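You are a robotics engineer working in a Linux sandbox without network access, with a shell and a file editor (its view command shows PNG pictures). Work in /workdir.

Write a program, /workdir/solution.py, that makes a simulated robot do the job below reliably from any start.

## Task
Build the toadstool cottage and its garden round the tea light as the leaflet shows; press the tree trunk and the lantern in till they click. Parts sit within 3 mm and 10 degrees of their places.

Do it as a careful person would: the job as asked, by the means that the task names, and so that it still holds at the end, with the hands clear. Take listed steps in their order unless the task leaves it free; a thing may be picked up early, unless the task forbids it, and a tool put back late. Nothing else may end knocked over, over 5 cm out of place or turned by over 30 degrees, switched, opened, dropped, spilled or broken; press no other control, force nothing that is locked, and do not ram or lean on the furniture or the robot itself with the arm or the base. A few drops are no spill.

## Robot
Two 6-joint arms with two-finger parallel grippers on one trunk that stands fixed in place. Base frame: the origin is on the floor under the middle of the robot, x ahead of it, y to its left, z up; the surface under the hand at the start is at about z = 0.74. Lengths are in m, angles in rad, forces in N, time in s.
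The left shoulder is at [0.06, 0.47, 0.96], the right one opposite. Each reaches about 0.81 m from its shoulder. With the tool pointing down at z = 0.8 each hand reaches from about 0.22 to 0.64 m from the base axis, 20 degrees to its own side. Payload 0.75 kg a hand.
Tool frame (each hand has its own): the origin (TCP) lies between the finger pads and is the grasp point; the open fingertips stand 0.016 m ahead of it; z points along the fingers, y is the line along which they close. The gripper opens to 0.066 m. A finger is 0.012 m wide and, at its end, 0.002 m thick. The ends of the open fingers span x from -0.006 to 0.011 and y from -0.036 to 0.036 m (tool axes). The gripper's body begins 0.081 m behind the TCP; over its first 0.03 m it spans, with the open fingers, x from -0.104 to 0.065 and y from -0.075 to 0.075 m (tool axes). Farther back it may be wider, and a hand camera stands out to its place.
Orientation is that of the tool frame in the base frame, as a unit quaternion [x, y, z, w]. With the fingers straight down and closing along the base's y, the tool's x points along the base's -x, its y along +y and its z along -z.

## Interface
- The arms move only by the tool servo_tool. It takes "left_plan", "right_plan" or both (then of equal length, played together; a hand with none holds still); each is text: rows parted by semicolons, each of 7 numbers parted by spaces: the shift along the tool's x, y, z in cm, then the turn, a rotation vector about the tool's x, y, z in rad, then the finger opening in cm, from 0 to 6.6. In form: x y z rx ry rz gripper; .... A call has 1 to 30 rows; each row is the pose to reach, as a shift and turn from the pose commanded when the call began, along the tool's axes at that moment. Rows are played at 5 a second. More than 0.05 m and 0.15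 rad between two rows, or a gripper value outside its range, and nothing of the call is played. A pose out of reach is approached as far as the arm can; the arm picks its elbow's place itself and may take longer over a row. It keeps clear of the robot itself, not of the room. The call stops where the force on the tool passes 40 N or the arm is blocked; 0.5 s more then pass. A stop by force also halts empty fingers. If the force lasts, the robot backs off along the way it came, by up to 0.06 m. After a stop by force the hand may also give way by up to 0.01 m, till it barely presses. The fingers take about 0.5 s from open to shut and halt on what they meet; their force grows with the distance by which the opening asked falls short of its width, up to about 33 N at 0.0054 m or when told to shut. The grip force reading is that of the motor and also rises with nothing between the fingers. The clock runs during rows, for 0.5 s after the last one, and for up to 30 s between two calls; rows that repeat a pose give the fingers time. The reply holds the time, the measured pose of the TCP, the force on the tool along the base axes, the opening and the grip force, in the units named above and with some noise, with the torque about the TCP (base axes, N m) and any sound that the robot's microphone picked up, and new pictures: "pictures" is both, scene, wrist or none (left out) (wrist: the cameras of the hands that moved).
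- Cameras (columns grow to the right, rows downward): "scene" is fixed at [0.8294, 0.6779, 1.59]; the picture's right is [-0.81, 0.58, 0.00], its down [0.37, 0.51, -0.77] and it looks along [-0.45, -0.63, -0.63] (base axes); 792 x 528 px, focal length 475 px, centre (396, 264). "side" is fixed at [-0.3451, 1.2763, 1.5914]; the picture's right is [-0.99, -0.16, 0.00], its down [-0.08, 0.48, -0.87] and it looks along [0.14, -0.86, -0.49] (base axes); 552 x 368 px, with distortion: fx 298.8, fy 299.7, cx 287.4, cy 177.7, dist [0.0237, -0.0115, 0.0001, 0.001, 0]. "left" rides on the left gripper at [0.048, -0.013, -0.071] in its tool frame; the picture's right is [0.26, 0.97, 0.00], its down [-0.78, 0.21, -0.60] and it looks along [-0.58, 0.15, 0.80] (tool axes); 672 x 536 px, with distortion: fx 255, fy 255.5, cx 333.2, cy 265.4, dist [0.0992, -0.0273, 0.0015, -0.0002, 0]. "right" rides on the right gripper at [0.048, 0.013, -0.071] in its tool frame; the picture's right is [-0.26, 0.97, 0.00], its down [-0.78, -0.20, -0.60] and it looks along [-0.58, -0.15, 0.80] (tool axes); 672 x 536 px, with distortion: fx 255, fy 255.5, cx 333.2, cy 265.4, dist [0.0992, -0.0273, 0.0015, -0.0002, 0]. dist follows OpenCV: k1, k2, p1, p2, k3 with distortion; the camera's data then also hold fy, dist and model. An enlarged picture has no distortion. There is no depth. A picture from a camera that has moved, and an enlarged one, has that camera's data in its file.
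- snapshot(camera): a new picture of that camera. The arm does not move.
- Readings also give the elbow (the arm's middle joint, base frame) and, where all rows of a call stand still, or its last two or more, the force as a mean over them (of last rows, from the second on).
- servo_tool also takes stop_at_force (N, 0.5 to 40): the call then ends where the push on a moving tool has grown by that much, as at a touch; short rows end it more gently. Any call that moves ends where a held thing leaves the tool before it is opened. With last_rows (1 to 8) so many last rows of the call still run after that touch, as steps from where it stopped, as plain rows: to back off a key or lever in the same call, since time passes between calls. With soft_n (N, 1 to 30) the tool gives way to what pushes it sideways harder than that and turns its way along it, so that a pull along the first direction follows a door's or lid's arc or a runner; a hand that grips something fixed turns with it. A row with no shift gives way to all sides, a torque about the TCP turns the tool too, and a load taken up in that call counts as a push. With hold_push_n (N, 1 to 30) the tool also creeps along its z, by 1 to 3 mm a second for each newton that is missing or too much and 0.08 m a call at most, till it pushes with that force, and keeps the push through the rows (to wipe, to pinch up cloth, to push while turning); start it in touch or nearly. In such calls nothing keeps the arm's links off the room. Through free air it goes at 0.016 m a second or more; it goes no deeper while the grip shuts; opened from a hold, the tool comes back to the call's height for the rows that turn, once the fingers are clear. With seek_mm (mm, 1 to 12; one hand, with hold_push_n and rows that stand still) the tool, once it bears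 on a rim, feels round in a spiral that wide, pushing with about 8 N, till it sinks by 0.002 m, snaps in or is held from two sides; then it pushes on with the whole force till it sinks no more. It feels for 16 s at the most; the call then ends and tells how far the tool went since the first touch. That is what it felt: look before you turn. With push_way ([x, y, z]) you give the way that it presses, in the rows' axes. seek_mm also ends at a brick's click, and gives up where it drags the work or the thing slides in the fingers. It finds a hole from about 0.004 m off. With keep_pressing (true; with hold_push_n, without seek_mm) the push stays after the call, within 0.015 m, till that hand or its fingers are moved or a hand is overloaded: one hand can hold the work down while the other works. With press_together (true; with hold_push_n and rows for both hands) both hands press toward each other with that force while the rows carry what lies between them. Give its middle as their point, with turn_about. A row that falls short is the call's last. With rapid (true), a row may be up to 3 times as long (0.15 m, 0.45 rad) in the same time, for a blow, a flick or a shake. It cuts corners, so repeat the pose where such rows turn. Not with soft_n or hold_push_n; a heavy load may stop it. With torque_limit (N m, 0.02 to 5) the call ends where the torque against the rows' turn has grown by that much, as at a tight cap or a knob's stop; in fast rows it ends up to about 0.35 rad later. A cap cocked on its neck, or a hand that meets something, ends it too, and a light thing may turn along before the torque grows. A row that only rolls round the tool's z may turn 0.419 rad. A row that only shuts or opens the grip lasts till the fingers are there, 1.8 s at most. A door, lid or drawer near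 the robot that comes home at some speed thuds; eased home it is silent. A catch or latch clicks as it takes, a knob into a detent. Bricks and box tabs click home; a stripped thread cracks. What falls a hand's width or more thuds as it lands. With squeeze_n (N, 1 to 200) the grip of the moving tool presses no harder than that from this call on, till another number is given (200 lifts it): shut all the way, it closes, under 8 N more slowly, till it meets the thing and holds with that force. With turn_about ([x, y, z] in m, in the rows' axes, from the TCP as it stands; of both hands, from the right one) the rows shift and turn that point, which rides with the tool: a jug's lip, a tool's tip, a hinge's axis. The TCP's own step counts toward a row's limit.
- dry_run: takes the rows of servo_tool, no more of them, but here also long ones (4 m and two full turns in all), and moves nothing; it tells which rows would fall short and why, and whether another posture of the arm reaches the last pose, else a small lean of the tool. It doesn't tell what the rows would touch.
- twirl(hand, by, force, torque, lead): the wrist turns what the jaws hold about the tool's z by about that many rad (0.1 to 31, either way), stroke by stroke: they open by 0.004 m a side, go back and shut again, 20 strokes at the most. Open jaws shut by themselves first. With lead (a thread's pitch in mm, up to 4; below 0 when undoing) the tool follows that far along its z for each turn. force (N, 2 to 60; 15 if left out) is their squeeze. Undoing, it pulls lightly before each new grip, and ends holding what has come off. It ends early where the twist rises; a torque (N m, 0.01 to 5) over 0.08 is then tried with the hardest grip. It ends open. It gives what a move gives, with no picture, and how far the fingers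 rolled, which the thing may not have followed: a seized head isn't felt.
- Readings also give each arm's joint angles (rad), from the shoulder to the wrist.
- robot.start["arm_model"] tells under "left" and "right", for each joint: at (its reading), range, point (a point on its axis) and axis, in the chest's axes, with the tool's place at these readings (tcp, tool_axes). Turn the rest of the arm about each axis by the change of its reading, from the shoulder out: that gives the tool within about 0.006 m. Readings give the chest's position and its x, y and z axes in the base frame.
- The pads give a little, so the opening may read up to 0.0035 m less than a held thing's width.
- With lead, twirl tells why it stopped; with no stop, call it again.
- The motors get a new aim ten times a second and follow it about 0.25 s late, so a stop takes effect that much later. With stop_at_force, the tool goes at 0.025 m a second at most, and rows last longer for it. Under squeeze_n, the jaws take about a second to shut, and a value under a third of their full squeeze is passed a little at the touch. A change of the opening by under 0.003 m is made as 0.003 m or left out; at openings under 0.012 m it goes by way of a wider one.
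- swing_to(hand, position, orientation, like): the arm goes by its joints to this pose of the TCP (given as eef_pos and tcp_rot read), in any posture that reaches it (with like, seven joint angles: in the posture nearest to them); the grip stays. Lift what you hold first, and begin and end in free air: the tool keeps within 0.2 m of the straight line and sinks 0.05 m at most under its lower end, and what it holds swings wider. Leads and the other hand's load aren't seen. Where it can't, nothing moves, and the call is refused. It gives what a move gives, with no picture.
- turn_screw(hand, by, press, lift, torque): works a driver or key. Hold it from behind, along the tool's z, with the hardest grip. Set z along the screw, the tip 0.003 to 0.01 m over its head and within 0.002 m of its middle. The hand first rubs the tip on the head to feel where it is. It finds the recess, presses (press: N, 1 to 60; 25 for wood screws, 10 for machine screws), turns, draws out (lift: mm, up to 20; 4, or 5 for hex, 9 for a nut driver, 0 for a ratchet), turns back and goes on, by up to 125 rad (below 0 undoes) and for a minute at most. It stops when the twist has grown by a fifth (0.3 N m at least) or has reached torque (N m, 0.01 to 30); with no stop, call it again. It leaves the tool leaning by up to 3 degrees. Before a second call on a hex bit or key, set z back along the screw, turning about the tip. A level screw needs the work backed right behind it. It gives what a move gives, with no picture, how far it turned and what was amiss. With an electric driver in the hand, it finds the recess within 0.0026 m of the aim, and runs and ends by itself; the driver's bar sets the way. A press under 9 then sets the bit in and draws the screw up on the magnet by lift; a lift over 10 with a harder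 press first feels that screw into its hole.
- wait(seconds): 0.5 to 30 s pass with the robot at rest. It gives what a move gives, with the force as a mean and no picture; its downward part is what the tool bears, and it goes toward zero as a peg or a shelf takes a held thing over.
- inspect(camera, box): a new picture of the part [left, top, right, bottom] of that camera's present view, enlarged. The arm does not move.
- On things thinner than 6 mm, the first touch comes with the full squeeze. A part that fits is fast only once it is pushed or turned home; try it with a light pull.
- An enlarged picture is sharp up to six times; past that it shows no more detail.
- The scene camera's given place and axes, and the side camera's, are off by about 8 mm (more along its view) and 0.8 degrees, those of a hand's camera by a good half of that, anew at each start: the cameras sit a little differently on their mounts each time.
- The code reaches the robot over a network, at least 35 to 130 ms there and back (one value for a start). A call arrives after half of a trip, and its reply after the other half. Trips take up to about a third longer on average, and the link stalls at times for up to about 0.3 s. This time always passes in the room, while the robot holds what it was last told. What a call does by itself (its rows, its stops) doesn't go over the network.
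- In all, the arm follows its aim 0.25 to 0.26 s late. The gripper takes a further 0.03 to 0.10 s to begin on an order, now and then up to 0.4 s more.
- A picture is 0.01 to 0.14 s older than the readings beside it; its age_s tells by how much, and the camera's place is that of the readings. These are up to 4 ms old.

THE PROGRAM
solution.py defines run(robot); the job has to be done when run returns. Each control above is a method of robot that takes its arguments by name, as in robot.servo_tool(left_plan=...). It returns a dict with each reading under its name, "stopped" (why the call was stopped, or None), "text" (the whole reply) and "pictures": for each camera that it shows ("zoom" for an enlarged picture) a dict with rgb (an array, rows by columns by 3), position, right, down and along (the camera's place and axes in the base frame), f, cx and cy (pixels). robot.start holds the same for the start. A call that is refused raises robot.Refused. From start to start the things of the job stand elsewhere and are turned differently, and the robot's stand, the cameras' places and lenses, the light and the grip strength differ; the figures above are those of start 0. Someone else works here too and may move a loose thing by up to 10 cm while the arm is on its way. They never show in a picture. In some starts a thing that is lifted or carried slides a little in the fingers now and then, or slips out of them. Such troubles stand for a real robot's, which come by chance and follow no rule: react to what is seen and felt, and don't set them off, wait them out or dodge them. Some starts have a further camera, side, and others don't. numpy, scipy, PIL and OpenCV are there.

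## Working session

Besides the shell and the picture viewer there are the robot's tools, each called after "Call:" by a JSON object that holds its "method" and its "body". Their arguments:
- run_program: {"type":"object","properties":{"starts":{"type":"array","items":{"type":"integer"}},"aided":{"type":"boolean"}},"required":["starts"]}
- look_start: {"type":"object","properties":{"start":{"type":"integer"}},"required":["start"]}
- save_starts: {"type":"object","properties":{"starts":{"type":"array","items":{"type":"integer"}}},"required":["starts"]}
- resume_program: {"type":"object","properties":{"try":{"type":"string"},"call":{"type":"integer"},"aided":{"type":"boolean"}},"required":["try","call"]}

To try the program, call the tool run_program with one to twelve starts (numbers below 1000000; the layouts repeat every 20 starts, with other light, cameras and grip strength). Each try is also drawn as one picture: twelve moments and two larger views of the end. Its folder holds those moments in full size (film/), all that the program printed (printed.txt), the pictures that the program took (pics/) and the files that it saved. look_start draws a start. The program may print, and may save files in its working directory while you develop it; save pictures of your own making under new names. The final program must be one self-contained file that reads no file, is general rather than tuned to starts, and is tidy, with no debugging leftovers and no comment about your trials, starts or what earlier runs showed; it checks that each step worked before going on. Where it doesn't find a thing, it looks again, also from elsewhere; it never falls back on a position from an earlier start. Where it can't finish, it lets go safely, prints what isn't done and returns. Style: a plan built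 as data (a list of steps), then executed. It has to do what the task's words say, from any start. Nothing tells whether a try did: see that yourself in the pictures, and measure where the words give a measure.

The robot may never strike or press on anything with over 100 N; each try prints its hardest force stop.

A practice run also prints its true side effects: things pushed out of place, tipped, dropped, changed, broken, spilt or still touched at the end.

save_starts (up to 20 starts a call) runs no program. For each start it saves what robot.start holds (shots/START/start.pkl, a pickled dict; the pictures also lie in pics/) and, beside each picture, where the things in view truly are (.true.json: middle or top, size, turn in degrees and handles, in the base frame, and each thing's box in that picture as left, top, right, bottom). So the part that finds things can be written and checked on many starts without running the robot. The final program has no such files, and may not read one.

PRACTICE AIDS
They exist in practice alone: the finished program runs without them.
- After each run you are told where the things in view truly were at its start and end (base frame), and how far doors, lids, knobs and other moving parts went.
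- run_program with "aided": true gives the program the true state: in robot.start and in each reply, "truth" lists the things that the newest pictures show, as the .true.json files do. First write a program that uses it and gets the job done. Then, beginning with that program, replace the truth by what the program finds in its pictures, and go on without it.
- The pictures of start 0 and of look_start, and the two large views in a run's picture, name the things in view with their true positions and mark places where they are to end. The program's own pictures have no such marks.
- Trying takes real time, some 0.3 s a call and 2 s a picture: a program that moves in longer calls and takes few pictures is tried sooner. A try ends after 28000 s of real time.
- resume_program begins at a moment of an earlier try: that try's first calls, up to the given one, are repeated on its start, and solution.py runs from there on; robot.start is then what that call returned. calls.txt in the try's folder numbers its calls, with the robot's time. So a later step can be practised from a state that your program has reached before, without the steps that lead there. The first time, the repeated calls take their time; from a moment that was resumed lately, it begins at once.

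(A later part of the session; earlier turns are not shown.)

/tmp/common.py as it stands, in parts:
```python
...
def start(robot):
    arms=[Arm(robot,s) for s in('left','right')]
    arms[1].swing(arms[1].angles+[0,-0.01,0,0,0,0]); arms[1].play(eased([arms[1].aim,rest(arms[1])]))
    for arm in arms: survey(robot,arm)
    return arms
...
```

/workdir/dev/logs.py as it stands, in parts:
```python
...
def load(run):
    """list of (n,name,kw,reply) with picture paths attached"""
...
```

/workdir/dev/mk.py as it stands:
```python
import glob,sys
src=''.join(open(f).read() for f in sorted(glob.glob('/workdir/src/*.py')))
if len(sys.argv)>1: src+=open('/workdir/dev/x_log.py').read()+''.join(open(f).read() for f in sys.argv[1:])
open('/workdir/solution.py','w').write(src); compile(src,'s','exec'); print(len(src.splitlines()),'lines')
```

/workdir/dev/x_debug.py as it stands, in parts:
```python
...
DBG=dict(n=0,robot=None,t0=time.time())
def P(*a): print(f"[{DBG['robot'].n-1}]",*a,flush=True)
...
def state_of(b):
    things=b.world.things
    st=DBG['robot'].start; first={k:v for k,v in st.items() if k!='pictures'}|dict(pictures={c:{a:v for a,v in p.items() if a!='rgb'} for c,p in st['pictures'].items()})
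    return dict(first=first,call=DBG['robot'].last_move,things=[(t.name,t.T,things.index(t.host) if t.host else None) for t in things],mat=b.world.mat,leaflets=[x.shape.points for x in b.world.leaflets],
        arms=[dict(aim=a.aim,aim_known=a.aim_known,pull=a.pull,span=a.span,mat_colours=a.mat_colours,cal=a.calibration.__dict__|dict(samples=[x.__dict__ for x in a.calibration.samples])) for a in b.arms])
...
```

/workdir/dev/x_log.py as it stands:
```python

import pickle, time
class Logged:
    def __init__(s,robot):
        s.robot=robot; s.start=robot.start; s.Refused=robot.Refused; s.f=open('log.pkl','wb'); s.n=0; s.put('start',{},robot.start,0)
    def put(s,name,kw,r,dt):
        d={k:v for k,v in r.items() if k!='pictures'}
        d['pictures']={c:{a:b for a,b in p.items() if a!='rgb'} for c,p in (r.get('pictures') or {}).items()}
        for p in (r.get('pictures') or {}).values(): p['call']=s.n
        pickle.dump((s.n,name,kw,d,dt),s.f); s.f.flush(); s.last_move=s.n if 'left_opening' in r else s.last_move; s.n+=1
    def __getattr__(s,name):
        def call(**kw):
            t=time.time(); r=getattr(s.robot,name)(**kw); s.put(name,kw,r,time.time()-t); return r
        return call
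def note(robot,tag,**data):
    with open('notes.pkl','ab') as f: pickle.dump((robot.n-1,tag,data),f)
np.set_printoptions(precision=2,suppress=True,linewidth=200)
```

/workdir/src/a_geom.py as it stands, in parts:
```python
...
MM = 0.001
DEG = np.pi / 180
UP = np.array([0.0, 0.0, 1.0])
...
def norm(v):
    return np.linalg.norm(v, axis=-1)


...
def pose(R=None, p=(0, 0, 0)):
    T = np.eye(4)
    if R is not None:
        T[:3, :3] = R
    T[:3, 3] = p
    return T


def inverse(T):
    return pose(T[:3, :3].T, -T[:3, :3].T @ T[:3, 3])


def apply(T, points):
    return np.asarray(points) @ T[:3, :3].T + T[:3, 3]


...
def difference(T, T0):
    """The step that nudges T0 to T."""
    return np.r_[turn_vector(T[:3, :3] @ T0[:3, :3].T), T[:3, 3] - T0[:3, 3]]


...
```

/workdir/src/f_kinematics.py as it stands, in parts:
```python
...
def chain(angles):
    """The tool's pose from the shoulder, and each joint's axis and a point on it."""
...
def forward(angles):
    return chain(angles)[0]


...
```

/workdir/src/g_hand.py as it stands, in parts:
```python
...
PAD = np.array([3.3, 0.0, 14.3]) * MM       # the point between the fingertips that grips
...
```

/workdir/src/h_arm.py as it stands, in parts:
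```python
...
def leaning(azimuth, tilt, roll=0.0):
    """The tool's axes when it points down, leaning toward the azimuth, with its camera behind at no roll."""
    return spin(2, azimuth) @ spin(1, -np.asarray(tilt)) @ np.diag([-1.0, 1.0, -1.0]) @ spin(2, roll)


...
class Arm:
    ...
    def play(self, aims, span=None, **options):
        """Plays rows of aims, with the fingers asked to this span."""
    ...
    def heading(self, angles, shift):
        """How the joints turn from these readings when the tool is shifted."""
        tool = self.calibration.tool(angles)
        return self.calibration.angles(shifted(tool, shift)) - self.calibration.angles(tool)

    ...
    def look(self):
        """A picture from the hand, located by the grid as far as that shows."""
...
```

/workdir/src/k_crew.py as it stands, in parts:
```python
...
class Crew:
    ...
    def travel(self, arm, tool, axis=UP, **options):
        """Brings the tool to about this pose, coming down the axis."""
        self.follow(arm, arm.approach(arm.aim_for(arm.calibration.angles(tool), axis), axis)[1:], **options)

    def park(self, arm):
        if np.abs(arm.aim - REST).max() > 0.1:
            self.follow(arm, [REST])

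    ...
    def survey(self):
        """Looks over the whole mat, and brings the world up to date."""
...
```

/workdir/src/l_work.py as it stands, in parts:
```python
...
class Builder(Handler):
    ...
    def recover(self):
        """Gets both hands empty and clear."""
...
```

```bash
cd /workdir && cat > /tmp/exp.py <<'E'

import resource
def nudge(self, shift, point, axis, back, shares):
    T, axes, points = chain(self.angles)
    J = np.cross(axes[3:], apply(T @ inverse(self.tool), point) - points[3:])
    A = np.c_[J - np.outer(J @ axis, axis), 0.1 * axes[3:] @ axis]
    aim = self.aim + np.r_[0, 0, 0, np.linalg.lstsq(A.T, np.r_[shift, 0], rcond=None)[0]]
    b = np.r_[0, 0, 0, np.sign(self.heading(self.angles, MM*axis))[3:] * back]
    self.play([aim + b*s for s in shares], pictures="wrist")
def run(robot):
    DBG['robot']=robot=Logged(robot); b=Builder(robot)
    try:
        b.recover(); b.survey(); pickle.dump(state_of(b),open('state00.pkl','wb')); P('RSS',resource.getrusage(0).ru_maxrss//1024)
        rng=np.random.default_rng(int(robot.start['left_eef_pos'][0]*1e4))
        for arm in b.arms:
            tool=pose(leaning(arm.sign*rng.uniform(20,90)*DEG,rng.uniform(5,35)*DEG,rng.uniform(-1,1)),(rng.uniform(.42,.52),-arm.sign*0.02,0.11))
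            b.travel(arm,tool,pictures='wrist')
            def seen():
                v=arm.look(); return apply(v.sighting.T@inverse(arm.calibration.mount),PAD) if v.sighting and v.sighting.placed else np.full(3,np.nan)
            p=seen()
            for mode,(back,shares) in enumerate([(0.014,[1,1,0,0]),(0.02,[1,1,.5,.2,0,0]),(0.03,[1,1,.4,0,0])]):
                for k in range(6):
                    d=np.r_[rng.normal(size=2)*1.2e-3,0]*(k>0); r0=apply(arm.tool,PAD); q0=arm.angles; a0=arm.aim
                    nudge(arm,d,r0,UP,back,shares); p1=seen(); r1=apply(arm.tool,PAD)
                    if k: P('NUDGE',mode,*np.round(np.r_[d[:2],(r1-r0-d),(p1-p-d)[:2],arm.angles-q0-arm.aim+a0]*1e3,2))
                    p=p1
            b.park(arm)
    except Exception as e: print(traceback.format_exc())
    print(' '*1500+'.')
E
dev/py dev/mk.py dev/x_debug.py /tmp/exp.py
```

```text
2367 lines
```

Call:
{"method": "run_program", "body": {"starts": [2,5,14,15,16,17,18,19]}}

```text
start 2: the program ran to its end; ended at 208 s after 72 calls; force stops 0; side effects: none; picture: runs/023_start2/film.png
truly, at the start (base frame, m): electric tea light middle [0.484, 0.337, 0.764], turned -1.0 degrees; cottage wall middle [0.381, 0.283, 0.774], turned 148.0 degrees; brown door panel middle [0.5, -0.311, 0.767], turned 88.0 degrees; blue window panel middle [0.536, 0.206, 0.759], turned -168.0 degrees; blue window panel middle [0.431, -0.172, 0.759], turned -132.0 degrees; red toadstool roof middle [0.435, -0.076, 0.774], turned 21.0 degrees; white roof spot middle [0.506, 0.267, 0.759], turned -141.0 degrees; white roof spot middle [0.592, 0.161, 0.759], turned -101.0 degrees; white roof spot middle [0.62, 0.328, 0.759], turned -179.0 degrees; white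 roof spot middle [0.417, 0.02, 0.759], turned -107.0 degrees; large tree tier middle [0.404, 0.2, 0.757], turned 85.0 degrees; medium tree tier middle [0.443, -0.348, 0.754], turned 179.0 degrees; small tree tier middle [0.55, 0.255, 0.761], turned -90.0 degrees; white fence middle [0.645, -0.165, 0.771], turned -90.0 degrees; white fence middle [0.645, -0.24, 0.771], turned -90.0 degrees; tree trunk middle [0.645, -0.3, 0.788], turned -90.0 degrees
truly, at the end (base frame, m): electric tea light middle [0.484, 0.337, 0.764], turned -1.0 degrees; cottage wall middle [0.381, 0.283, 0.774], turned 148.0 degrees; brown door panel middle [0.5, -0.311, 0.767], turned 88.0 degrees; blue window panel middle [0.536, 0.206, 0.759], turned -168.0 degrees; blue window panel middle [0.431, -0.172, 0.759], turned -132.0 degrees; red toadstool roof middle [0.435, -0.076, 0.774], turned 21.0 degrees; white roof spot middle [0.506, 0.267, 0.759], turned -141.0 degrees; white roof spot middle [0.592, 0.161, 0.759], turned -101.0 degrees; white roof spot middle [0.62, 0.328, 0.759], turned -179.0 degrees; white roof spot middle [0.417, 0.02, 0.759], turned -107.0 degrees; large tree tier middle [0.404, 0.2, 0.757], turned 85.0 degrees; medium tree tier middle [0.443, -0.348, 0.754], turned 179.0 degrees; small tree tier middle [0.55, 0.255, 0.761], turned -90.0 degrees; white fence middle [0.645, -0.165, 0.771], turned -90.0 degrees; white fence middle [0.645, -0.24, 0.771], turned -90.0 degrees; tree trunk middle [0.645, -0.3, 0.788], turned -90.0 degrees
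1 -2.29 5.84 -1.1
[58] NUDGE 0 0.6 -3.2 0.85 1.93 0.76 0.87 2.04 0.3 -0.25 -1.49 1.72 -7.26 -0.53
[59] NUDGE 0 0.55 1.4 0.48 -0.3 0.19 0.51 -0.25 -0.96 -0.03 0.17 -0.07 -0.67 -3.7
[61] NUDGE 1 0.02 0.07 0.34 0.2 -1.84 0.16 0.24 -0.92 0.23 6.16 1.4 -10.32 -0.65
[62] NUDGE 1 2.34 2.27 0.38 0.91 1.0 0.44 0.97 0.6 -0.5 0.3 -0.87 -4.25 4.3
[63] NUDGE 1 1.52 1.26 0.07 0.96 1.55 0.18 0.82 -0.15 0.14 -4.15 3.45 1.48 -8.05
[64] NUDGE 1 -0.27 -0.41 0.47 -0.56 -0.03 0.45 -0.49 0.99 -0.41 1.11 -6.66 -0.1 5.4
[65] NUDGE 1 1.24 0.95 -0.75 -0.22 0.19 -0.67 -0.33 0.04 1.31 -2.76 2.36 5.84 -1.27
[67] NUDGE 2 -0.99 0.85 -2.34 -0.77 -0.85 -2.18 -0.75 0.82 -0.66 2.03 5.11 7.65 0.06
[68] NUDGE 2 -0.7 -0.54 1.57 -0.18 0.22 1.4 0.07 -0.52 1.0 -2.51 -5.77 -1.25 1.5
[69] NUDGE 2 1.79 0.6 0.4 0.23 0.67 0.31 -0.23 -0.1 1.07 -2.5 -0.69 0.43 2.24
[70] NUDGE 2 0.08 1.33 -0.92 0.64 -0.02 -0.82 0.89 -0.05 -0.6 1.41 5.93 -1.15 -4.66
[71] NUDGE 2 -0.15 -1.02 0.3 -0.15 -0.15 0.26 -0.15 -0.24 -1.1 2.2 -0.89 -2.57 2.68
                                                                                                                                                                                                                                                                                                                                                                                                                                                                                                                                                                                                                                                                                                                                                                                                                                                                                                                                                                                                                                                                                                                                                                                                                                                                                                                                                                                                                                                          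                                                                                                  .

start 5: the program ran to its end; ended at 194 s after 72 calls; force stops 0; side effects: none; picture: runs/023_start5/film.png
truly, at the start (base frame, m): electric tea light middle [0.627, -0.114, 0.764], turned -10.0 degrees; cottage wall middle [0.356, 0.03, 0.774], turned 25.0 degrees; brown door panel middle [0.335, 0.158, 0.767], turned 88.0 degrees; blue window panel middle [0.563, 0.33, 0.759], turned -171.0 degrees; blue window panel middle [0.303, -0.123, 0.755], turned -3.0 degrees; red toadstool roof middle [0.481, -0.188, 0.774], turned -3.0 degrees; white roof spot middle [0.633, 0.091, 0.759], turned 129.0 degrees; white roof spot middle [0.32, 0.303, 0.759], turned -170.0 degrees; white roof spot middle [0.629, 0.136, 0.759], turned 82.0 degrees; white roof spot middle [0.424, 0.015, 0.759], turned 111.0 degrees; large tree tier middle [0.472, 0.313, 0.757], turned 40.0 degrees; medium tree tier middle [0.358, -0.166, 0.756], turned -15.0 degrees; small tree tier middle [0.5, 0.255, 0.761], turned -90.0 degrees; white fence middle [0.595, -0.165, 0.771], turned -90.0 degrees; white fence middle [0.595, -0.24, 0.771], turned -90.0 degrees; tree trunk middle [0.595, -0.3, 0.788], turned -90.0 degrees
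truly, at the end (base frame, m): electric tea light middle [0.627, -0.114, 0.764], turned -10.0 degrees; cottage wall middle [0.356, 0.03, 0.774], turned 25.0 degrees; brown door panel middle [0.335, 0.158, 0.767], turned 88.0 degrees; blue window panel middle [0.563, 0.33, 0.759], turned -171.0 degrees; blue window panel middle [0.303, -0.123, 0.755], turned -3.0 degrees; red toadstool roof middle [0.481, -0.188, 0.774], turned -3.0 degrees; white roof spot middle [0.633, 0.091, 0.759], turned 129.0 degrees; white roof spot middle [0.32, 0.303, 0.759], turned -170.0 degrees; white roof spot middle [0.629, 0.136, 0.759], turned 82.0 degrees; white roof spot middle [0.424, 0.015, 0.759], turned 111.0 degrees; large tree tier middle [0.472, 0.313, 0.757], turned 40.0 degrees; medium tree tier middle [0.358, -0.166, 0.756], turned -15.0 degrees; small tree tier middle [0.5, 0.255, 0.761], turned -90.0 degrees; white fence middle [0.595, -0.165, 0.771], turned -90.0 degrees; white fence middle [0.595, -0.24, 0.771], turned -90.0 degrees; tree trunk middle [0.595, -0.3, 0.788], turned -90.0 degrees
 3.24
[58] NUDGE 0 0.32 -1.59 0.56 -0.68 -1.17 0.63 -0.79 -0.08 0.51 0.12 -5.75 -1.06 9.78
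[59] NUDGE 0 0.69 1.38 -0.94 1.41 1.17 -0.88 1.55 0.03 0.32 -0.11 12.38 0.22 -15.42
[61] NUDGE 1 0.04 0.83 -0.1 0.15 0.4 -0.09 0.14 0.07 1.24 -3.51 -0.2 4.8 2.12
[62] NUDGE 1 -1.64 0.15 -1.72 0.79 -0.63 -1.63 0.74 0.61 0.26 -0.06 7.7 4.98 -12.58
[63] NUDGE 1 1.31 -1.67 0.02 -1.14 -1.48 0.12 -1.11 0.06 -0.49 3.6 -5.99 -2.15 9.65
[64] NUDGE 1 -0.55 -0.42 1.26 0.69 0.16 1.13 0.53 0.33 1.15 -2.93 -2.59 -4.0 1.07
[65] NUDGE 1 2.87 0.63 -0.64 0.32 0.77 -0.58 0.19 -0.19 0.91 -0.91 5.83 2.43 -10.21
[67] NUDGE 2 0.2 -0.86 1.53 0.69 0.14 1.56 0.51 0.13 1.46 -3.38 -2.6 -4.33 2.04
[68] NUDGE 2 0.1 0.7 -0.27 0.55 0.17 -0.34 0.61 -0.18 -0.57 3.83 7.0 -5.96 -6.83
[69] NUDGE 2 2.6 0.65 0.5 -0.71 0.41 0.54 -0.71 0.73 1.14 -1.89 -9.96 1.67 15.66
[70] NUDGE 2 0.57 -0.98 -1.53 -0.58 -1.12 -1.48 -0.54 -0.53 0.0 0.74 4.45 7.49 -9.96
[71] NUDGE 2 0.39 1.03 -0.41 -0.92 -0.0 -0.43 -0.91 0.14 0.25 -0.49 -4.95 5.01 3.33
                                                                                                                                                                                                                                                                                                                                                                                                                                                                                                                                                                                                                                                                                                                                                                                                                                                                                                                                                                                                                                                                                                                                                                                                                                                                                                                                                                                                                                                                                                                                                     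       .

start 14: the program ran to its end; ended at 200 s after 72 calls; force stops 0; side effects: none; picture: runs/023_start14/film.png
truly, at the start (base frame, m): electric tea light middle [0.616, -0.13, 0.755], turned 81.0 degrees; cottage wall middle [0.385, 0.254, 0.774], turned 128.0 degrees; brown door panel middle [0.381, 0.064, 0.767], turned 77.0 degrees; blue window panel middle [0.456, 0.163, 0.759], turned -102.0 degrees; blue window panel middle [0.372, -0.138, 0.759], turned -94.0 degrees; red toadstool roof middle [0.452, -0.216, 0.774], turned 83.0 degrees; white roof spot middle [0.486, 0.267, 0.759], turned 11.0 degrees; white roof spot middle [0.547, 0.306, 0.75], turned 127.0 degrees; white roof spot middle [0.45, 0.09, 0.759], turned -110.0 degrees; white roof spot middle [0.371, -0.055, 0.759], turned -78.0 degrees; large tree tier middle [0.274, 0.196, 0.757], turned -165.0 degrees; medium tree tier middle [0.273, -0.112, 0.756], turned 17.0 degrees; small tree tier middle [0.45, 0.205, 0.761], turned -90.0 degrees; white fence middle [0.545, -0.215, 0.771], turned -90.0 degrees; white fence middle [0.545, -0.29, 0.771], turned -90.0 degrees; tree trunk middle [0.545, -0.35, 0.788], turned -90.0 degrees
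truly, at the end (base frame, m): electric tea light middle [0.616, -0.13, 0.755], turned 81.0 degrees; cottage wall middle [0.385, 0.254, 0.774], turned 128.0 degrees; brown door panel middle [0.381, 0.064, 0.767], turned 77.0 degrees; blue window panel middle [0.456, 0.163, 0.759], turned -102.0 degrees; blue window panel middle [0.372, -0.138, 0.759], turned -94.0 degrees; red toadstool roof middle [0.452, -0.216, 0.774], turned 83.0 degrees; white roof spot middle [0.486, 0.267, 0.759], turned 11.0 degrees; white roof spot middle [0.547, 0.306, 0.75], turned 127.0 degrees; white roof spot middle [0.45, 0.09, 0.759], turned -110.0 degrees; white roof spot middle [0.371, -0.055, 0.759], turned -78.0 degrees; large tree tier middle [0.274, 0.196, 0.757], turned -165.0 degrees; medium tree tier middle [0.273, -0.112, 0.756], turned 17.0 degrees; small tree tier middle [0.45, 0.205, 0.761], turned -90.0 degrees; white fence middle [0.545, -0.215, 0.771], turned -90.0 degrees; white fence middle [0.545, -0.29, 0.771], turned -90.0 degrees; tree trunk middle [0.545, -0.35, 0.788], turned -90.0 degrees

[58] NUDGE 0 0.04 -0.92 0.77 0.65 0.21 0.76 0.71 0.67 0.22 -0.03 -3.59 -5.08 -1.35
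[59] NUDGE 0 -0.12 -0.17 0.79 0.09 -0.04 1.01 0.09 -0.37 1.31 -2.72 -1.63 0.44 -2.64
[61] NUDGE 1 3.86 1.96 0.55 0.88 1.46 0.61 0.75 0.0 0.93 -1.35 1.76 -4.35 -0.31
[62] NUDGE 1 -1.27 1.2 -0.29 -1.13 -1.19 -0.25 -1.1 -0.07 0.13 3.03 -2.51 1.29 2.62
[63] NUDGE 1 0.39 -0.2 -0.08 -0.04 -0.31 -0.12 -0.08 0.02 0.52 0.2 0.15 -0.32 -1.14
[64] NUDGE 1 0.16 -0.58 -0.14 1.44 -0.03 -0.08 1.56 0.18 1.14 -1.58 4.86 -3.36 -2.57
[65] NUDGE 1 1.68 2.77 -0.06 -0.73 0.21 -0.13 -0.85 -0.66 0.6 0.41 1.03 1.79 -2.34
[67] NUDGE 2 1.31 -1.36 0.34 0.51 -0.0 0.4 0.63 -0.31 0.85 -1.04 1.0 -2.21 -0.6
[68] NUDGE 2 0.67 0.77 0.22 -0.71 0.09 0.27 -0.75 -0.18 -0.19 1.3 -2.51 0.2 0.61
[69] NUDGE 2 2.55 -0.25 0.85 0.21 1.08 0.8 0.11 -0.42 -0.34 -0.58 -1.29 -3.14 1.47
[70] NUDGE 2 0.39 -0.81 -0.7 0.53 -0.68 -0.72 0.61 -0.14 0.31 1.41 5.14 -1.93 -4.12
[71] NUDGE 2 0.66 0.17 -0.39 -1.18 -0.26 -0.54 -1.28 0.51 0.88 -0.69 -4.47 5.68 3.49
                                                                                                                                                                                                                                                                                                                                                                                                                                                                                                                                                                                                                                                                                                                                                                                                                                                                                                                                                                                                                                                                                                                                                                                                                                                                                                                                                                                                                                                                                                                                              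              .

start 15: the program ran to its end; ended at 204 s after 72 calls; force stops 0; side effects: none; picture: runs/023_start15/film.png
truly, at the start (base frame, m): electric tea light middle [0.305, -0.164, 0.761], turned 13.0 degrees; cottage wall middle [0.658, 0.27, 0.77], turned 12.0 degrees; brown door panel middle [0.427, 0.272, 0.767], turned -3.0 degrees; blue window panel middle [0.535, -0.131, 0.759], turned -76.0 degrees; blue window panel middle [0.484, 0.198, 0.759], turned 15.0 degrees; red toadstool roof middle [0.516, -0.213, 0.774], turned 172.0 degrees; white roof spot middle [0.45, 0.304, 0.759], turned 81.0 degrees; white roof spot middle [0.329, 0.149, 0.759], turned -156.0 degrees; white roof spot middle [0.541, 0.198, 0.759], turned -172.0 degrees; white roof spot middle [0.644, -0.105, 0.75], turned 141.0 degrees; large tree tier middle [0.536, 0.351, 0.754], turned 133.0 degrees; medium tree tier middle [0.4, 0.052, 0.756], turned 129.0 degrees; small tree tier middle [0.5, 0.255, 0.761], turned -90.0 degrees; white fence middle [0.595, -0.165, 0.771], turned -90.0 degrees; white fence middle [0.595, -0.24, 0.771], turned -90.0 degrees; tree trunk middle [0.595, -0.3, 0.788], turned -90.0 degrees
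truly, at the end (base frame, m): electric tea light middle [0.305, -0.164, 0.761], turned 13.0 degrees; cottage wall middle [0.658, 0.27, 0.77], turned 12.0 degrees; brown door panel middle [0.427, 0.272, 0.767], turned -3.0 degrees; blue window panel middle [0.535, -0.131, 0.759], turned -76.0 degrees; blue window panel middle [0.484, 0.198, 0.759], turned 15.0 degrees; red toadstool roof middle [0.516, -0.213, 0.774], turned 172.0 degrees; white roof spot middle [0.45, 0.304, 0.759], turned 81.0 degrees; white roof spot middle [0.329, 0.149, 0.759], turned -156.0 degrees; white roof spot middle [0.541, 0.198, 0.759], turned -172.0 degrees; white roof spot middle [0.644, -0.105, 0.75], turned 141.0 degrees; large tree tier middle [0.536, 0.351, 0.754], turned 133.0 degrees; medium tree tier middle [0.4, 0.052, 0.756], turned 129.0 degrees; small tree tier middle [0.5, 0.255, 0.761], turned -90.0 degrees; white fence middle [0.595, -0.165, 0.771], turned -90.0 degrees; white fence middle [0.595, -0.24, 0.771], turned -90.0 degrees; tree trunk middle [0.595, -0.3, 0.788], turned -90.0 degrees
74
[58] NUDGE 0 -0.3 2.02 -0.2 -0.41 0.74 -0.24 -0.34 0.06 0.4 -0.4 -3.04 2.06 3.97
[59] NUDGE 0 1.81 -0.02 0.51 0.41 0.25 0.54 0.26 0.11 0.64 -1.29 0.65 -1.83 -1.41
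[61] NUDGE 1 -0.05 -0.78 0.81 0.96 -0.66 0.78 0.73 0.32 1.31 -0.7 2.73 -6.0 -5.29
[62] NUDGE 1 1.21 -0.02 0.76 0.14 0.57 0.79 0.21 -0.43 0.29 -1.86 -0.13 -0.72 4.46
[63] NUDGE 1 -0.03 1.64 -0.22 0.23 1.47 -0.32 0.27 -0.31 0.27 -2.28 0.89 3.28 -5.56
[64] NUDGE 1 -1.74 2.16 -0.78 -0.77 -0.02 -0.83 -0.77 -0.38 -0.82 5.84 1.75 -1.78 2.34
[65] NUDGE 1 -0.8 0.29 1.06 0.39 0.35 1.23 0.08 0.14 1.55 -3.25 -0.63 -2.0 -0.19
[67] NUDGE 2 1.01 2.57 0.94 2.21 4.34 1.0 2.08 0.0 1.21 -7.88 7.53 0.29 -6.77
[68] NUDGE 2 0.78 0.44 -0.16 0.39 0.12 -0.14 0.42 0.18 -0.55 2.82 3.14 -3.72 -0.69
[69] NUDGE 2 0.21 -0.26 -1.11 -1.36 -1.17 -1.15 -1.24 -0.25 0.68 -0.86 -5.45 8.89 8.15
[70] NUDGE 2 2.48 -0.59 1.06 -0.19 -0.48 1.2 -0.31 0.36 1.09 -2.24 -5.93 -1.76 4.67
[71] NUDGE 2 2.4 -1.74 0.32 1.21 1.55 0.37 1.33 -0.16 -2.23 -0.97 6.48 -1.63 -3.28
                                                                                                                                                                                                                                                                                                                                                                                                                                                                                                                                                                                                                                                                                                                                                                                                                                                                                                                                                                                                                                                                                                                                                                                                                                                                                                                                                                                                                                                                                                                                                            .

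start 16: the program ran to its end; ended at 198 s after 73 calls; force stops 0; side effects: none; picture: runs/023_start16/film.png
truly, at the start (base frame, m): electric tea light middle [0.386, 0.401, 0.761], turned 62.0 degrees; cottage wall middle [0.537, 0.362, 0.774], turned -94.0 degrees; brown door panel middle [0.348, -0.035, 0.767], turned 69.0 degrees; blue window panel middle [0.337, 0.125, 0.759], turned 46.0 degrees; blue window panel middle [0.41, -0.17, 0.759], turned 20.0 degrees; red toadstool roof middle [0.5, -0.135, 0.774], turned -78.0 degrees; white roof spot middle [0.417, 0.321, 0.759], turned -174.0 degrees; white roof spot middle [0.367, 0.239, 0.759], turned -143.0 degrees; white roof spot middle [0.638, 0.277, 0.75], turned 148.0 degrees; white roof spot middle [0.434, -0.051, 0.759], turned 141.0 degrees; large tree tier middle [0.4, 0.041, 0.757], turned 130.0 degrees; medium tree tier middle [0.457, -0.25, 0.756], turned -161.0 degrees; small tree tier middle [0.5, 0.305, 0.761], turned -90.0 degrees; white fence middle [0.595, -0.115, 0.771], turned -90.0 degrees; white fence middle [0.595, -0.19, 0.771], turned -90.0 degrees; tree trunk middle [0.595, -0.25, 0.788], turned -90.0 degrees
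truly, at the end (base frame, m): electric tea light middle [0.386, 0.401, 0.761], turned 62.0 degrees; cottage wall middle [0.537, 0.362, 0.774], turned -94.0 degrees; brown door panel middle [0.348, -0.035, 0.767], turned 69.0 degrees; blue window panel middle [0.337, 0.125, 0.759], turned 46.0 degrees; blue window panel middle [0.41, -0.17, 0.759], turned 20.0 degrees; red toadstool roof middle [0.5, -0.135, 0.774], turned -78.0 degrees; white roof spot middle [0.417, 0.321, 0.759], turned -174.0 degrees; white roof spot middle [0.367, 0.239, 0.759], turned -143.0 degrees; white roof spot middle [0.638, 0.277, 0.75], turned 148.0 degrees; white roof spot middle [0.434, -0.051, 0.759], turned 141.0 degrees; large tree tier middle [0.4, 0.041, 0.757], turned 130.0 degrees; medium tree tier middle [0.457, -0.25, 0.756], turned -161.0 degrees; small tree tier middle [0.5, 0.305, 0.761], turned -90.0 degrees; white fence middle [0.595, -0.115, 0.771], turned -90.0 degrees; white fence middle [0.595, -0.19, 0.771], turned -90.0 degrees; tree trunk middle [0.595, -0.25, 0.788], turned -90.0 degrees
0.86
[59] NUDGE 0 -0.83 -0.2 -0.1 -0.57 -0.43 -0.11 -0.76 -0.0 -0.64 2.17 -1.08 -1.2 5.4
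[60] NUDGE 0 1.18 -1.73 0.45 -0.49 -1.42 0.33 -0.31 -0.81 1.62 -1.97 -2.49 1.91 -0.7
[62] NUDGE 1 -1.4 1.66 0.09 0.07 0.55 0.17 -0.06 0.39 1.1 -1.54 -1.17 0.9 2.79
[63] NUDGE 1 -0.78 -0.41 -0.02 -0.13 -0.62 0.01 -0.16 0.74 0.46 -1.07 -5.01 1.06 0.09
[64] NUDGE 1 0.11 -0.26 0.31 0.24 -0.13 0.28 0.31 -0.35 1.0 -1.59 1.28 0.16 1.17
[65] NUDGE 1 2.14 -1.04 -0.91 0.02 0.38 -0.87 0.1 0.14 -1.37 -0.06 1.22 4.33 -3.6
[66] NUDGE 1 1.1 -2.05 1.42 0.63 -0.89 1.34 0.67 -0.31 0.43 0.31 1.22 -8.12 4.44
[68] NUDGE 2 -0.39 -0.24 0.5 0.38 -0.24 0.53 0.38 0.18 1.75 -4.02 -2.1 1.93 -1.02
[69] NUDGE 2 -0.44 -0.26 -1.98 -0.74 -1.02 -2.1 -0.82 -0.25 0.53 1.47 3.26 7.45 2.49
[70] NUDGE 2 0.25 0.52 1.03 0.75 0.84 0.96 0.86 -0.24 -0.03 -0.33 2.45 -5.5 1.02
[71] NUDGE 2 0.41 -0.37 0.57 0.22 -0.4 0.67 0.16 0.76 0.36 -0.59 -3.93 -2.69 -4.32
[72] NUDGE 2 0.12 0.63 -0.31 -1.04 -0.33 -0.29 -1.07 -0.28 -0.9 3.79 -1.6 -1.1 9.16
                                                                                                                                                                                                                                                                                                                                                                                                                                                                                                                                                                                                                                                                                                                                                                                                                                                                                                                                                                                                                                                                                                                                                                                                                                                                                                                                                                                                                                                                                                                                                   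         .

start 17: the program ran to its end; ended at 200 s after 72 calls; force stops 0; side effects: none; picture: runs/023_start17/film.png
truly, at the start (base frame, m): electric tea light middle [0.305, 0.167, 0.761], turned -131.0 degrees; cottage wall middle [0.387, 0.215, 0.774], turned 125.0 degrees; brown door panel middle [0.506, 0.231, 0.767], turned 132.0 degrees; blue window panel middle [0.447, 0.293, 0.759], turned 158.0 degrees; blue window panel middle [0.32, -0.267, 0.759], turned 128.0 degrees; red toadstool roof middle [0.5, -0.135, 0.774], turned -78.0 degrees; white roof spot middle [0.377, 0.12, 0.759], turned 64.0 degrees; white roof spot middle [0.301, 0.301, 0.75], turned -171.0 degrees; white roof spot middle [0.424, 0.024, 0.759], turned -166.0 degrees; white roof spot middle [0.475, 0.173, 0.759], turned -179.0 degrees; large tree tier middle [0.458, 0.364, 0.757], turned 9.0 degrees; medium tree tier middle [0.387, -0.087, 0.756], turned 129.0 degrees; small tree tier middle [0.5, 0.305, 0.761], turned -90.0 degrees; white fence middle [0.595, -0.115, 0.771], turned -90.0 degrees; white fence middle [0.595, -0.19, 0.771], turned -90.0 degrees; tree trunk middle [0.595, -0.25, 0.788], turned -90.0 degrees
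truly, at the end (base frame, m): electric tea light middle [0.305, 0.167, 0.761], turned -131.0 degrees; cottage wall middle [0.387, 0.215, 0.774], turned 125.0 degrees; brown door panel middle [0.506, 0.231, 0.767], turned 132.0 degrees; blue window panel middle [0.447, 0.293, 0.759], turned 158.0 degrees; blue window panel middle [0.32, -0.267, 0.759], turned 128.0 degrees; red toadstool roof middle [0.5, -0.135, 0.774], turned -78.0 degrees; white roof spot middle [0.377, 0.12, 0.759], turned 64.0 degrees; white roof spot middle [0.301, 0.301, 0.75], turned -171.0 degrees; white roof spot middle [0.424, 0.024, 0.759], turned -166.0 degrees; white roof spot middle [0.475, 0.173, 0.759], turned -179.0 degrees; large tree tier middle [0.458, 0.364, 0.757], turned 9.0 degrees; medium tree tier middle [0.387, -0.087, 0.756], turned 129.0 degrees; small tree tier middle [0.5, 0.305, 0.761], turned -90.0 degrees; white fence middle [0.595, -0.115, 0.771], turned -90.0 degrees; white fence middle [0.595, -0.19, 0.771], turned -90.0 degrees; tree trunk middle [0.595, -0.25, 0.788], turned -90.0 degrees
 NUDGE 0 -0.03 -0.59 -0.36 -1.09 -1.0 -0.34 -1.18 2.53 0.05 0.5 -11.22 4.11 15.86
[59] NUDGE 0 -0.71 -0.47 -0.98 -1.29 -0.97 -0.99 -1.32 -0.46 1.86 -2.3 0.06 9.74 -6.1
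[61] NUDGE 1 1.83 3.07 0.31 -1.21 0.52 0.38 -1.18 -0.31 0.79 -0.56 -5.1 3.62 4.0
[62] NUDGE 1 -0.34 -0.6 0.96 0.68 -0.68 0.99 0.65 -0.32 1.8 -0.74 0.19 -5.68 -2.78
[63] NUDGE 1 -1.16 1.75 -1.34 -1.68 -2.06 -1.48 -1.56 -0.15 -0.32 7.46 -0.69 0.17 2.36
[64] NUDGE 1 -0.45 -0.06 0.36 0.23 1.78 0.41 0.16 0.6 0.28 -7.43 -3.17 8.21 4.7
[65] NUDGE 1 1.25 -1.0 -0.07 -0.81 -0.98 -0.09 -0.58 -0.59 0.46 1.61 -0.76 0.69 -1.11
[67] NUDGE 2 2.14 -0.91 -1.14 -0.68 -0.71 -1.19 -0.53 0.04 0.08 1.34 1.74 4.48 1.29
[68] NUDGE 2 1.17 -0.94 0.88 1.0 0.27 0.92 0.85 1.1 -1.01 1.31 -2.78 -7.75 3.1
[69] NUDGE 2 -0.52 1.17 -0.75 -0.2 0.5 -0.89 -0.2 -1.87 0.45 -1.45 8.09 4.75 -10.18
[70] NUDGE 2 -1.28 0.46 -0.97 0.85 0.09 -0.94 0.98 0.21 0.7 -1.8 6.22 2.6 -5.33
[71] NUDGE 2 -1.62 -1.14 0.61 -1.28 -0.61 0.68 -1.02 -0.41 -2.2 4.43 -5.62 -2.26 7.26
                                                                                                                                                                                                                                                                                                                                                                                                                                                                                                                                                                                                                                                                                                                                                                                                                                                                                                                                                                                                                                                                                                                                                                                                                                                                                                                                                                                                                                                                                                                                                            .

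start 18: the program ran to its end; ended at 195 s after 72 calls; force stops 0; side effects: none; picture: runs/023_start18/film.png
truly, at the start (base frame, m): electric tea light middle [0.376, -0.286, 0.764], turned 75.0 degrees; cottage wall middle [0.332, 0.152, 0.774], turned -85.0 degrees; brown door panel middle [0.454, 0.162, 0.767], turned 176.0 degrees; blue window panel middle [0.632, 0.158, 0.759], turned 177.0 degrees; blue window panel middle [0.361, 0.024, 0.759], turned -117.0 degrees; red toadstool roof middle [0.473, -0.192, 0.774], turned -138.0 degrees; white roof spot middle [0.614, 0.251, 0.761], turned 119.0 degrees; white roof spot middle [0.313, 0.038, 0.75], turned 9.0 degrees; white roof spot middle [0.393, 0.143, 0.759], turned 178.0 degrees; white roof spot middle [0.42, 0.322, 0.759], turned -36.0 degrees; large tree tier middle [0.431, 0.237, 0.757], turned 26.0 degrees; medium tree tier middle [0.308, -0.117, 0.754], turned -91.0 degrees; small tree tier middle [0.5, 0.255, 0.761], turned -90.0 degrees; white fence middle [0.595, -0.165, 0.771], turned -90.0 degrees; white fence middle [0.595, -0.24, 0.771], turned -90.0 degrees; tree trunk middle [0.595, -0.3, 0.788], turned -90.0 degrees
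truly, at the end (base frame, m): electric tea light middle [0.376, -0.286, 0.764], turned 75.0 degrees; cottage wall middle [0.332, 0.152, 0.774], turned -85.0 degrees; brown door panel middle [0.454, 0.162, 0.767], turned 176.0 degrees; blue window panel middle [0.632, 0.158, 0.759], turned 177.0 degrees; blue window panel middle [0.361, 0.024, 0.759], turned -117.0 degrees; red toadstool roof middle [0.473, -0.192, 0.774], turned -138.0 degrees; white roof spot middle [0.614, 0.251, 0.761], turned 119.0 degrees; white roof spot middle [0.313, 0.038, 0.75], turned 9.0 degrees; white roof spot middle [0.393, 0.143, 0.759], turned 178.0 degrees; white roof spot middle [0.42, 0.322, 0.759], turned -36.0 degrees; large tree tier middle [0.431, 0.237, 0.757], turned 26.0 degrees; medium tree tier middle [0.308, -0.117, 0.754], turned -91.0 degrees; small tree tier middle [0.5, 0.255, 0.761], turned -90.0 degrees; white fence middle [0.595, -0.165, 0.771], turned -90.0 degrees; white fence middle [0.595, -0.24, 0.771], turned -90.0 degrees; tree trunk middle [0.595, -0.3, 0.788], turned -90.0 degrees
0.2 -1.28
[58] NUDGE 0 1.04 1.51 0.49 -1.14 0.17 0.48 -1.28 0.45 0.76 0.08 -9.49 2.64 6.22
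[59] NUDGE 0 0.43 0.66 -1.2 0.75 0.2 -1.24 0.79 -0.26 0.23 -0.41 11.6 0.95 -11.87
[61] NUDGE 1 -0.29 -0.13 -0.56 -0.55 -1.03 -0.54 -0.47 0.14 0.72 0.35 0.24 3.36 1.64
[62] NUDGE 1 -0.39 -0.7 0.95 -0.3 -0.24 0.9 -0.27 0.27 -0.42 1.3 -8.28 -3.55 5.86
[63] NUDGE 1 2.13 0.67 -1.8 -1.16 -0.29 -1.94 -1.3 -0.23 0.47 0.15 7.15 9.2 -5.74
[64] NUDGE 1 -1.47 0.15 0.22 0.54 0.07 0.39 0.63 -0.27 -0.42 0.16 2.17 -2.7 3.17
[65] NUDGE 1 -0.84 -1.64 0.77 -0.95 -1.14 0.61 -1.01 0.27 1.58 -3.85 -9.65 7.1 4.21
[67] NUDGE 2 -0.48 -0.34 -0.37 -0.29 -0.6 -0.26 -0.28 0.07 0.39 -0.43 0.78 2.95 -0.81
[68] NUDGE 2 0.71 -1.04 0.87 0.8 0.31 0.8 0.83 -0.35 0.05 0.9 -0.68 -7.77 -2.12
[69] NUDGE 2 1.39 1.76 0.11 -1.39 0.48 0.15 -1.45 0.96 0.08 -0.12 -10.01 5.94 11.08
[70] NUDGE 2 2.57 0.08 -1.3 0.12 0.46 -1.19 0.21 0.11 -0.56 1.73 8.37 0.93 -9.09
[71] NUDGE 2 -1.01 1.8 0.86 0.08 0.25 0.82 0.0 -0.21 1.56 -2.68 -4.09 0.81 6.14
                                                                                                                                                                                                                                                                                                                                                                                                                                                                                                                                                                                                                                                                                                                                                                                                                                                                                                                                                                                                                                                                                                                                                                                                                                                                                                                                                                                                                                                                                                                                                     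       .

start 19: the program ran to its end; ended at 88 s after 32 calls; force stops 0; side effects: none; picture: runs/023_start19/film.png
truly, at the start (base frame, m): electric tea light middle [0.619, 0.16, 0.764], turned -78.0 degrees; cottage wall middle [0.631, 0.04, 0.774], turned -93.0 degrees; brown door panel middle [0.566, 0.242, 0.767], turned -93.0 degrees; blue window panel middle [0.656, 0.285, 0.747], turned 39.0 degrees; blue window panel middle [0.301, 0.011, 0.75], turned -94.0 degrees; red toadstool roof middle [0.45, -0.181, 0.774], turned -38.0 degrees; white roof spot middle [0.475, 0.404, 0.75], turned -103.0 degrees; white roof spot middle [0.324, 0.215, 0.759], turned -28.0 degrees; white roof spot middle [0.5, 0.267, 0.759], turned -11.0 degrees; white roof spot middle [0.309, 0.158, 0.75], turned -47.0 degrees; large tree tier middle [0.42, 0.281, 0.757], turned 127.0 degrees; medium tree tier middle [0.514, -0.289, 0.756], turned -178.0 degrees; small tree tier middle [0.5, 0.305, 0.761], turned -90.0 degrees; white fence middle [0.595, -0.115, 0.771], turned -90.0 degrees; white fence middle [0.595, -0.19, 0.771], turned -90.0 degrees; tree trunk middle [0.595, -0.25, 0.788], turned -90.0 degrees
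truly, at the end (base frame, m): electric tea light middle [0.619, 0.16, 0.764], turned -78.0 degrees; cottage wall middle [0.631, 0.04, 0.774], turned -93.0 degrees; brown door panel middle [0.566, 0.242, 0.767], turned -93.0 degrees; blue window panel middle [0.656, 0.285, 0.747], turned 39.0 degrees; blue window panel middle [0.301, 0.011, 0.75], turned -94.0 degrees; red toadstool roof middle [0.45, -0.181, 0.774], turned -38.0 degrees; white roof spot middle [0.475, 0.404, 0.75], turned -103.0 degrees; white roof spot middle [0.324, 0.215, 0.759], turned -28.0 degrees; white roof spot middle [0.5, 0.267, 0.759], turned -11.0 degrees; white roof spot middle [0.309, 0.158, 0.75], turned -47.0 degrees; large tree tier middle [0.42, 0.281, 0.757], turned 127.0 degrees; medium tree tier middle [0.514, -0.289, 0.756], turned -178.0 degrees; small tree tier middle [0.5, 0.305, 0.761], turned -90.0 degrees; white fence middle [0.595, -0.115, 0.771], turned -90.0 degrees; white fence middle [0.595, -0.19, 0.771], turned -90.0 degrees; tree trunk middle [0.595, -0.25, 0.788], turned -90.0 degrees
[32] CONFIRM []
[32] SURVEY new: 21 lack [] moved []
[32] RSS 359
Traceback (most recent call last):
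  File "solution.py", line 2355, in run
    b.travel(arm,tool,pictures='wrist')
    ~~~~~~~~^^^^^^^^^^^^^^^^^^^^^^^^^^^
  File "solution.py", line 1767, in travel
    self.follow(arm, arm.approach(arm.aim_for(arm.calibration.angles(tool), axis), axis)[1:], **options)
    ~~~~~~~~~~~^^^^^^^^^^^^^^^^^^^^^^^^^^^^^^^^^^^^^^^^^^^^^^^^^^^^^^^^^^^^^^^^^^^^^^^^^^^^^^^^^^^^^^^^^
  File "solution.py", line 1757, in follow
    raise NoWay(f"a pose is out of the {arm.side} arm's reach")
<run_path>.NoWay: a pose is out of the left arm's reach

                                                                                                                                                                                                                                                                                                                                                                                                                                                                                                                                                                                                                                                                                                                                                                                                                                                                                                                                                                                                                                                                                                                                                                                                                                                                                                                                                                                                                                                                                                                                                            .
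```

```bash
cd /workdir; grep -h RSS runs/023_*/printed.txt | tr '\n' ' '; grep -h "SURVEY" runs/023_*/printed.txt | cut -c1-80 | sort | uniq -c; grep -h NUDGE runs/023_*/printed.txt | cut -d' ' -f3- > /tmp/n.txt; dev/py - <<'E'
import numpy as np
np.set_printoptions(precision=2,suppress=True,linewidth=200)
D=np.loadtxt('/tmp/n.txt')
for m in range(3):
    d=D[D[:,0]==m]; print(m,len(d),'readings err',d[:,3:6].std(0),'vision-readings',np.nanstd(d[:,6:8]-d[:,3:5],0),'joints',d[:,8:].std(0))
print(np.corrcoef(D[:,8:].T))
E
dev/py - <<'E'
import sys; sys.path.insert(0,'/workdir/dev')
from aims import *
rows=pickle.load(open('/tmp/lag.pkl','rb'))
E=[]
for run,n,s,A,q,A0,q0 in rows:
    dc=difference(forward(A[-1]),forward(A0[-1])); dr=difference(forward(q),forward(q0))
    same=np.sign((A[0]-A[-1])[0])==np.sign((A0[0]-A0[-1])[0])
    E.append([same,norm(dc[:3])>1e-4,*((dr-dc)[3:]*1e3),*((dr-dc)[:3]*1e3)])
E=np.array(E)
for same in (1,0):
    for rot in (0,1):
        e=E[(E[:,0]==same)&(E[:,1]==rot)][:,2:]
        if len(e): print('same sense',same,'turned',rot,len(e),'mad',np.median(np.abs(e),0)*1.48,'p90',np.percentile(np.abs(e),90,axis=0))
E
```

```text
[32] RSS 354 [32] RSS 374 [32] RSS 363 [32] RSS 374 [32] RSS 366 [32] RSS 359 [32] RSS 365 [32] RSS 362       1 [32] SURVEY new: 20 lack ['wall'] moved []
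      7 [32] SURVEY new: 21 lack [] moved []
0 70 readings err [0.87 0.87 1.02] vision-readings [0.12 0.12] joints [0.81 1.24 3.42 6.07 4.79 7.26]
1 70 readings err [0.8  0.94 1.23] vision-readings [0.09 0.12] joints [0.49 1.24 5.07 5.25 5.97 6.01]
2 70 readings err [0.96 0.89 1.07] vision-readings [0.09 0.12] joints [0.46 1.06 3.6  4.95 5.26 5.93]
[[ 1.   -0.05  0.05 -0.36 -0.14  0.32]
 [-0.05  1.   -0.72  0.02  0.27 -0.07]
 [ 0.05 -0.72  1.   -0.01 -0.49  0.06]
 [-0.36  0.02 -0.01  1.    0.03 -0.86]
 [-0.14  0.27 -0.49  0.03  1.   -0.06]
 [ 0.32 -0.07  0.06 -0.86 -0.06  1.  ]]
same sense 1 turned 0 234 mad [0.9  0.97 1.57 2.3  2.28 1.44] p90 [1.39 1.82 3.3  5.52 5.1  2.34]
same sense 1 turned 1 22 mad [1.09 1.09 1.26 3.75 3.26 3.03] p90 [1.77 1.51 2.46 6.39 5.66 4.78]
same sense 0 turned 0 9 mad [4.6  4.01 1.52 2.64 1.57 9.83] p90 [3.56 3.91 1.42 2.85 2.12 8.45]
```

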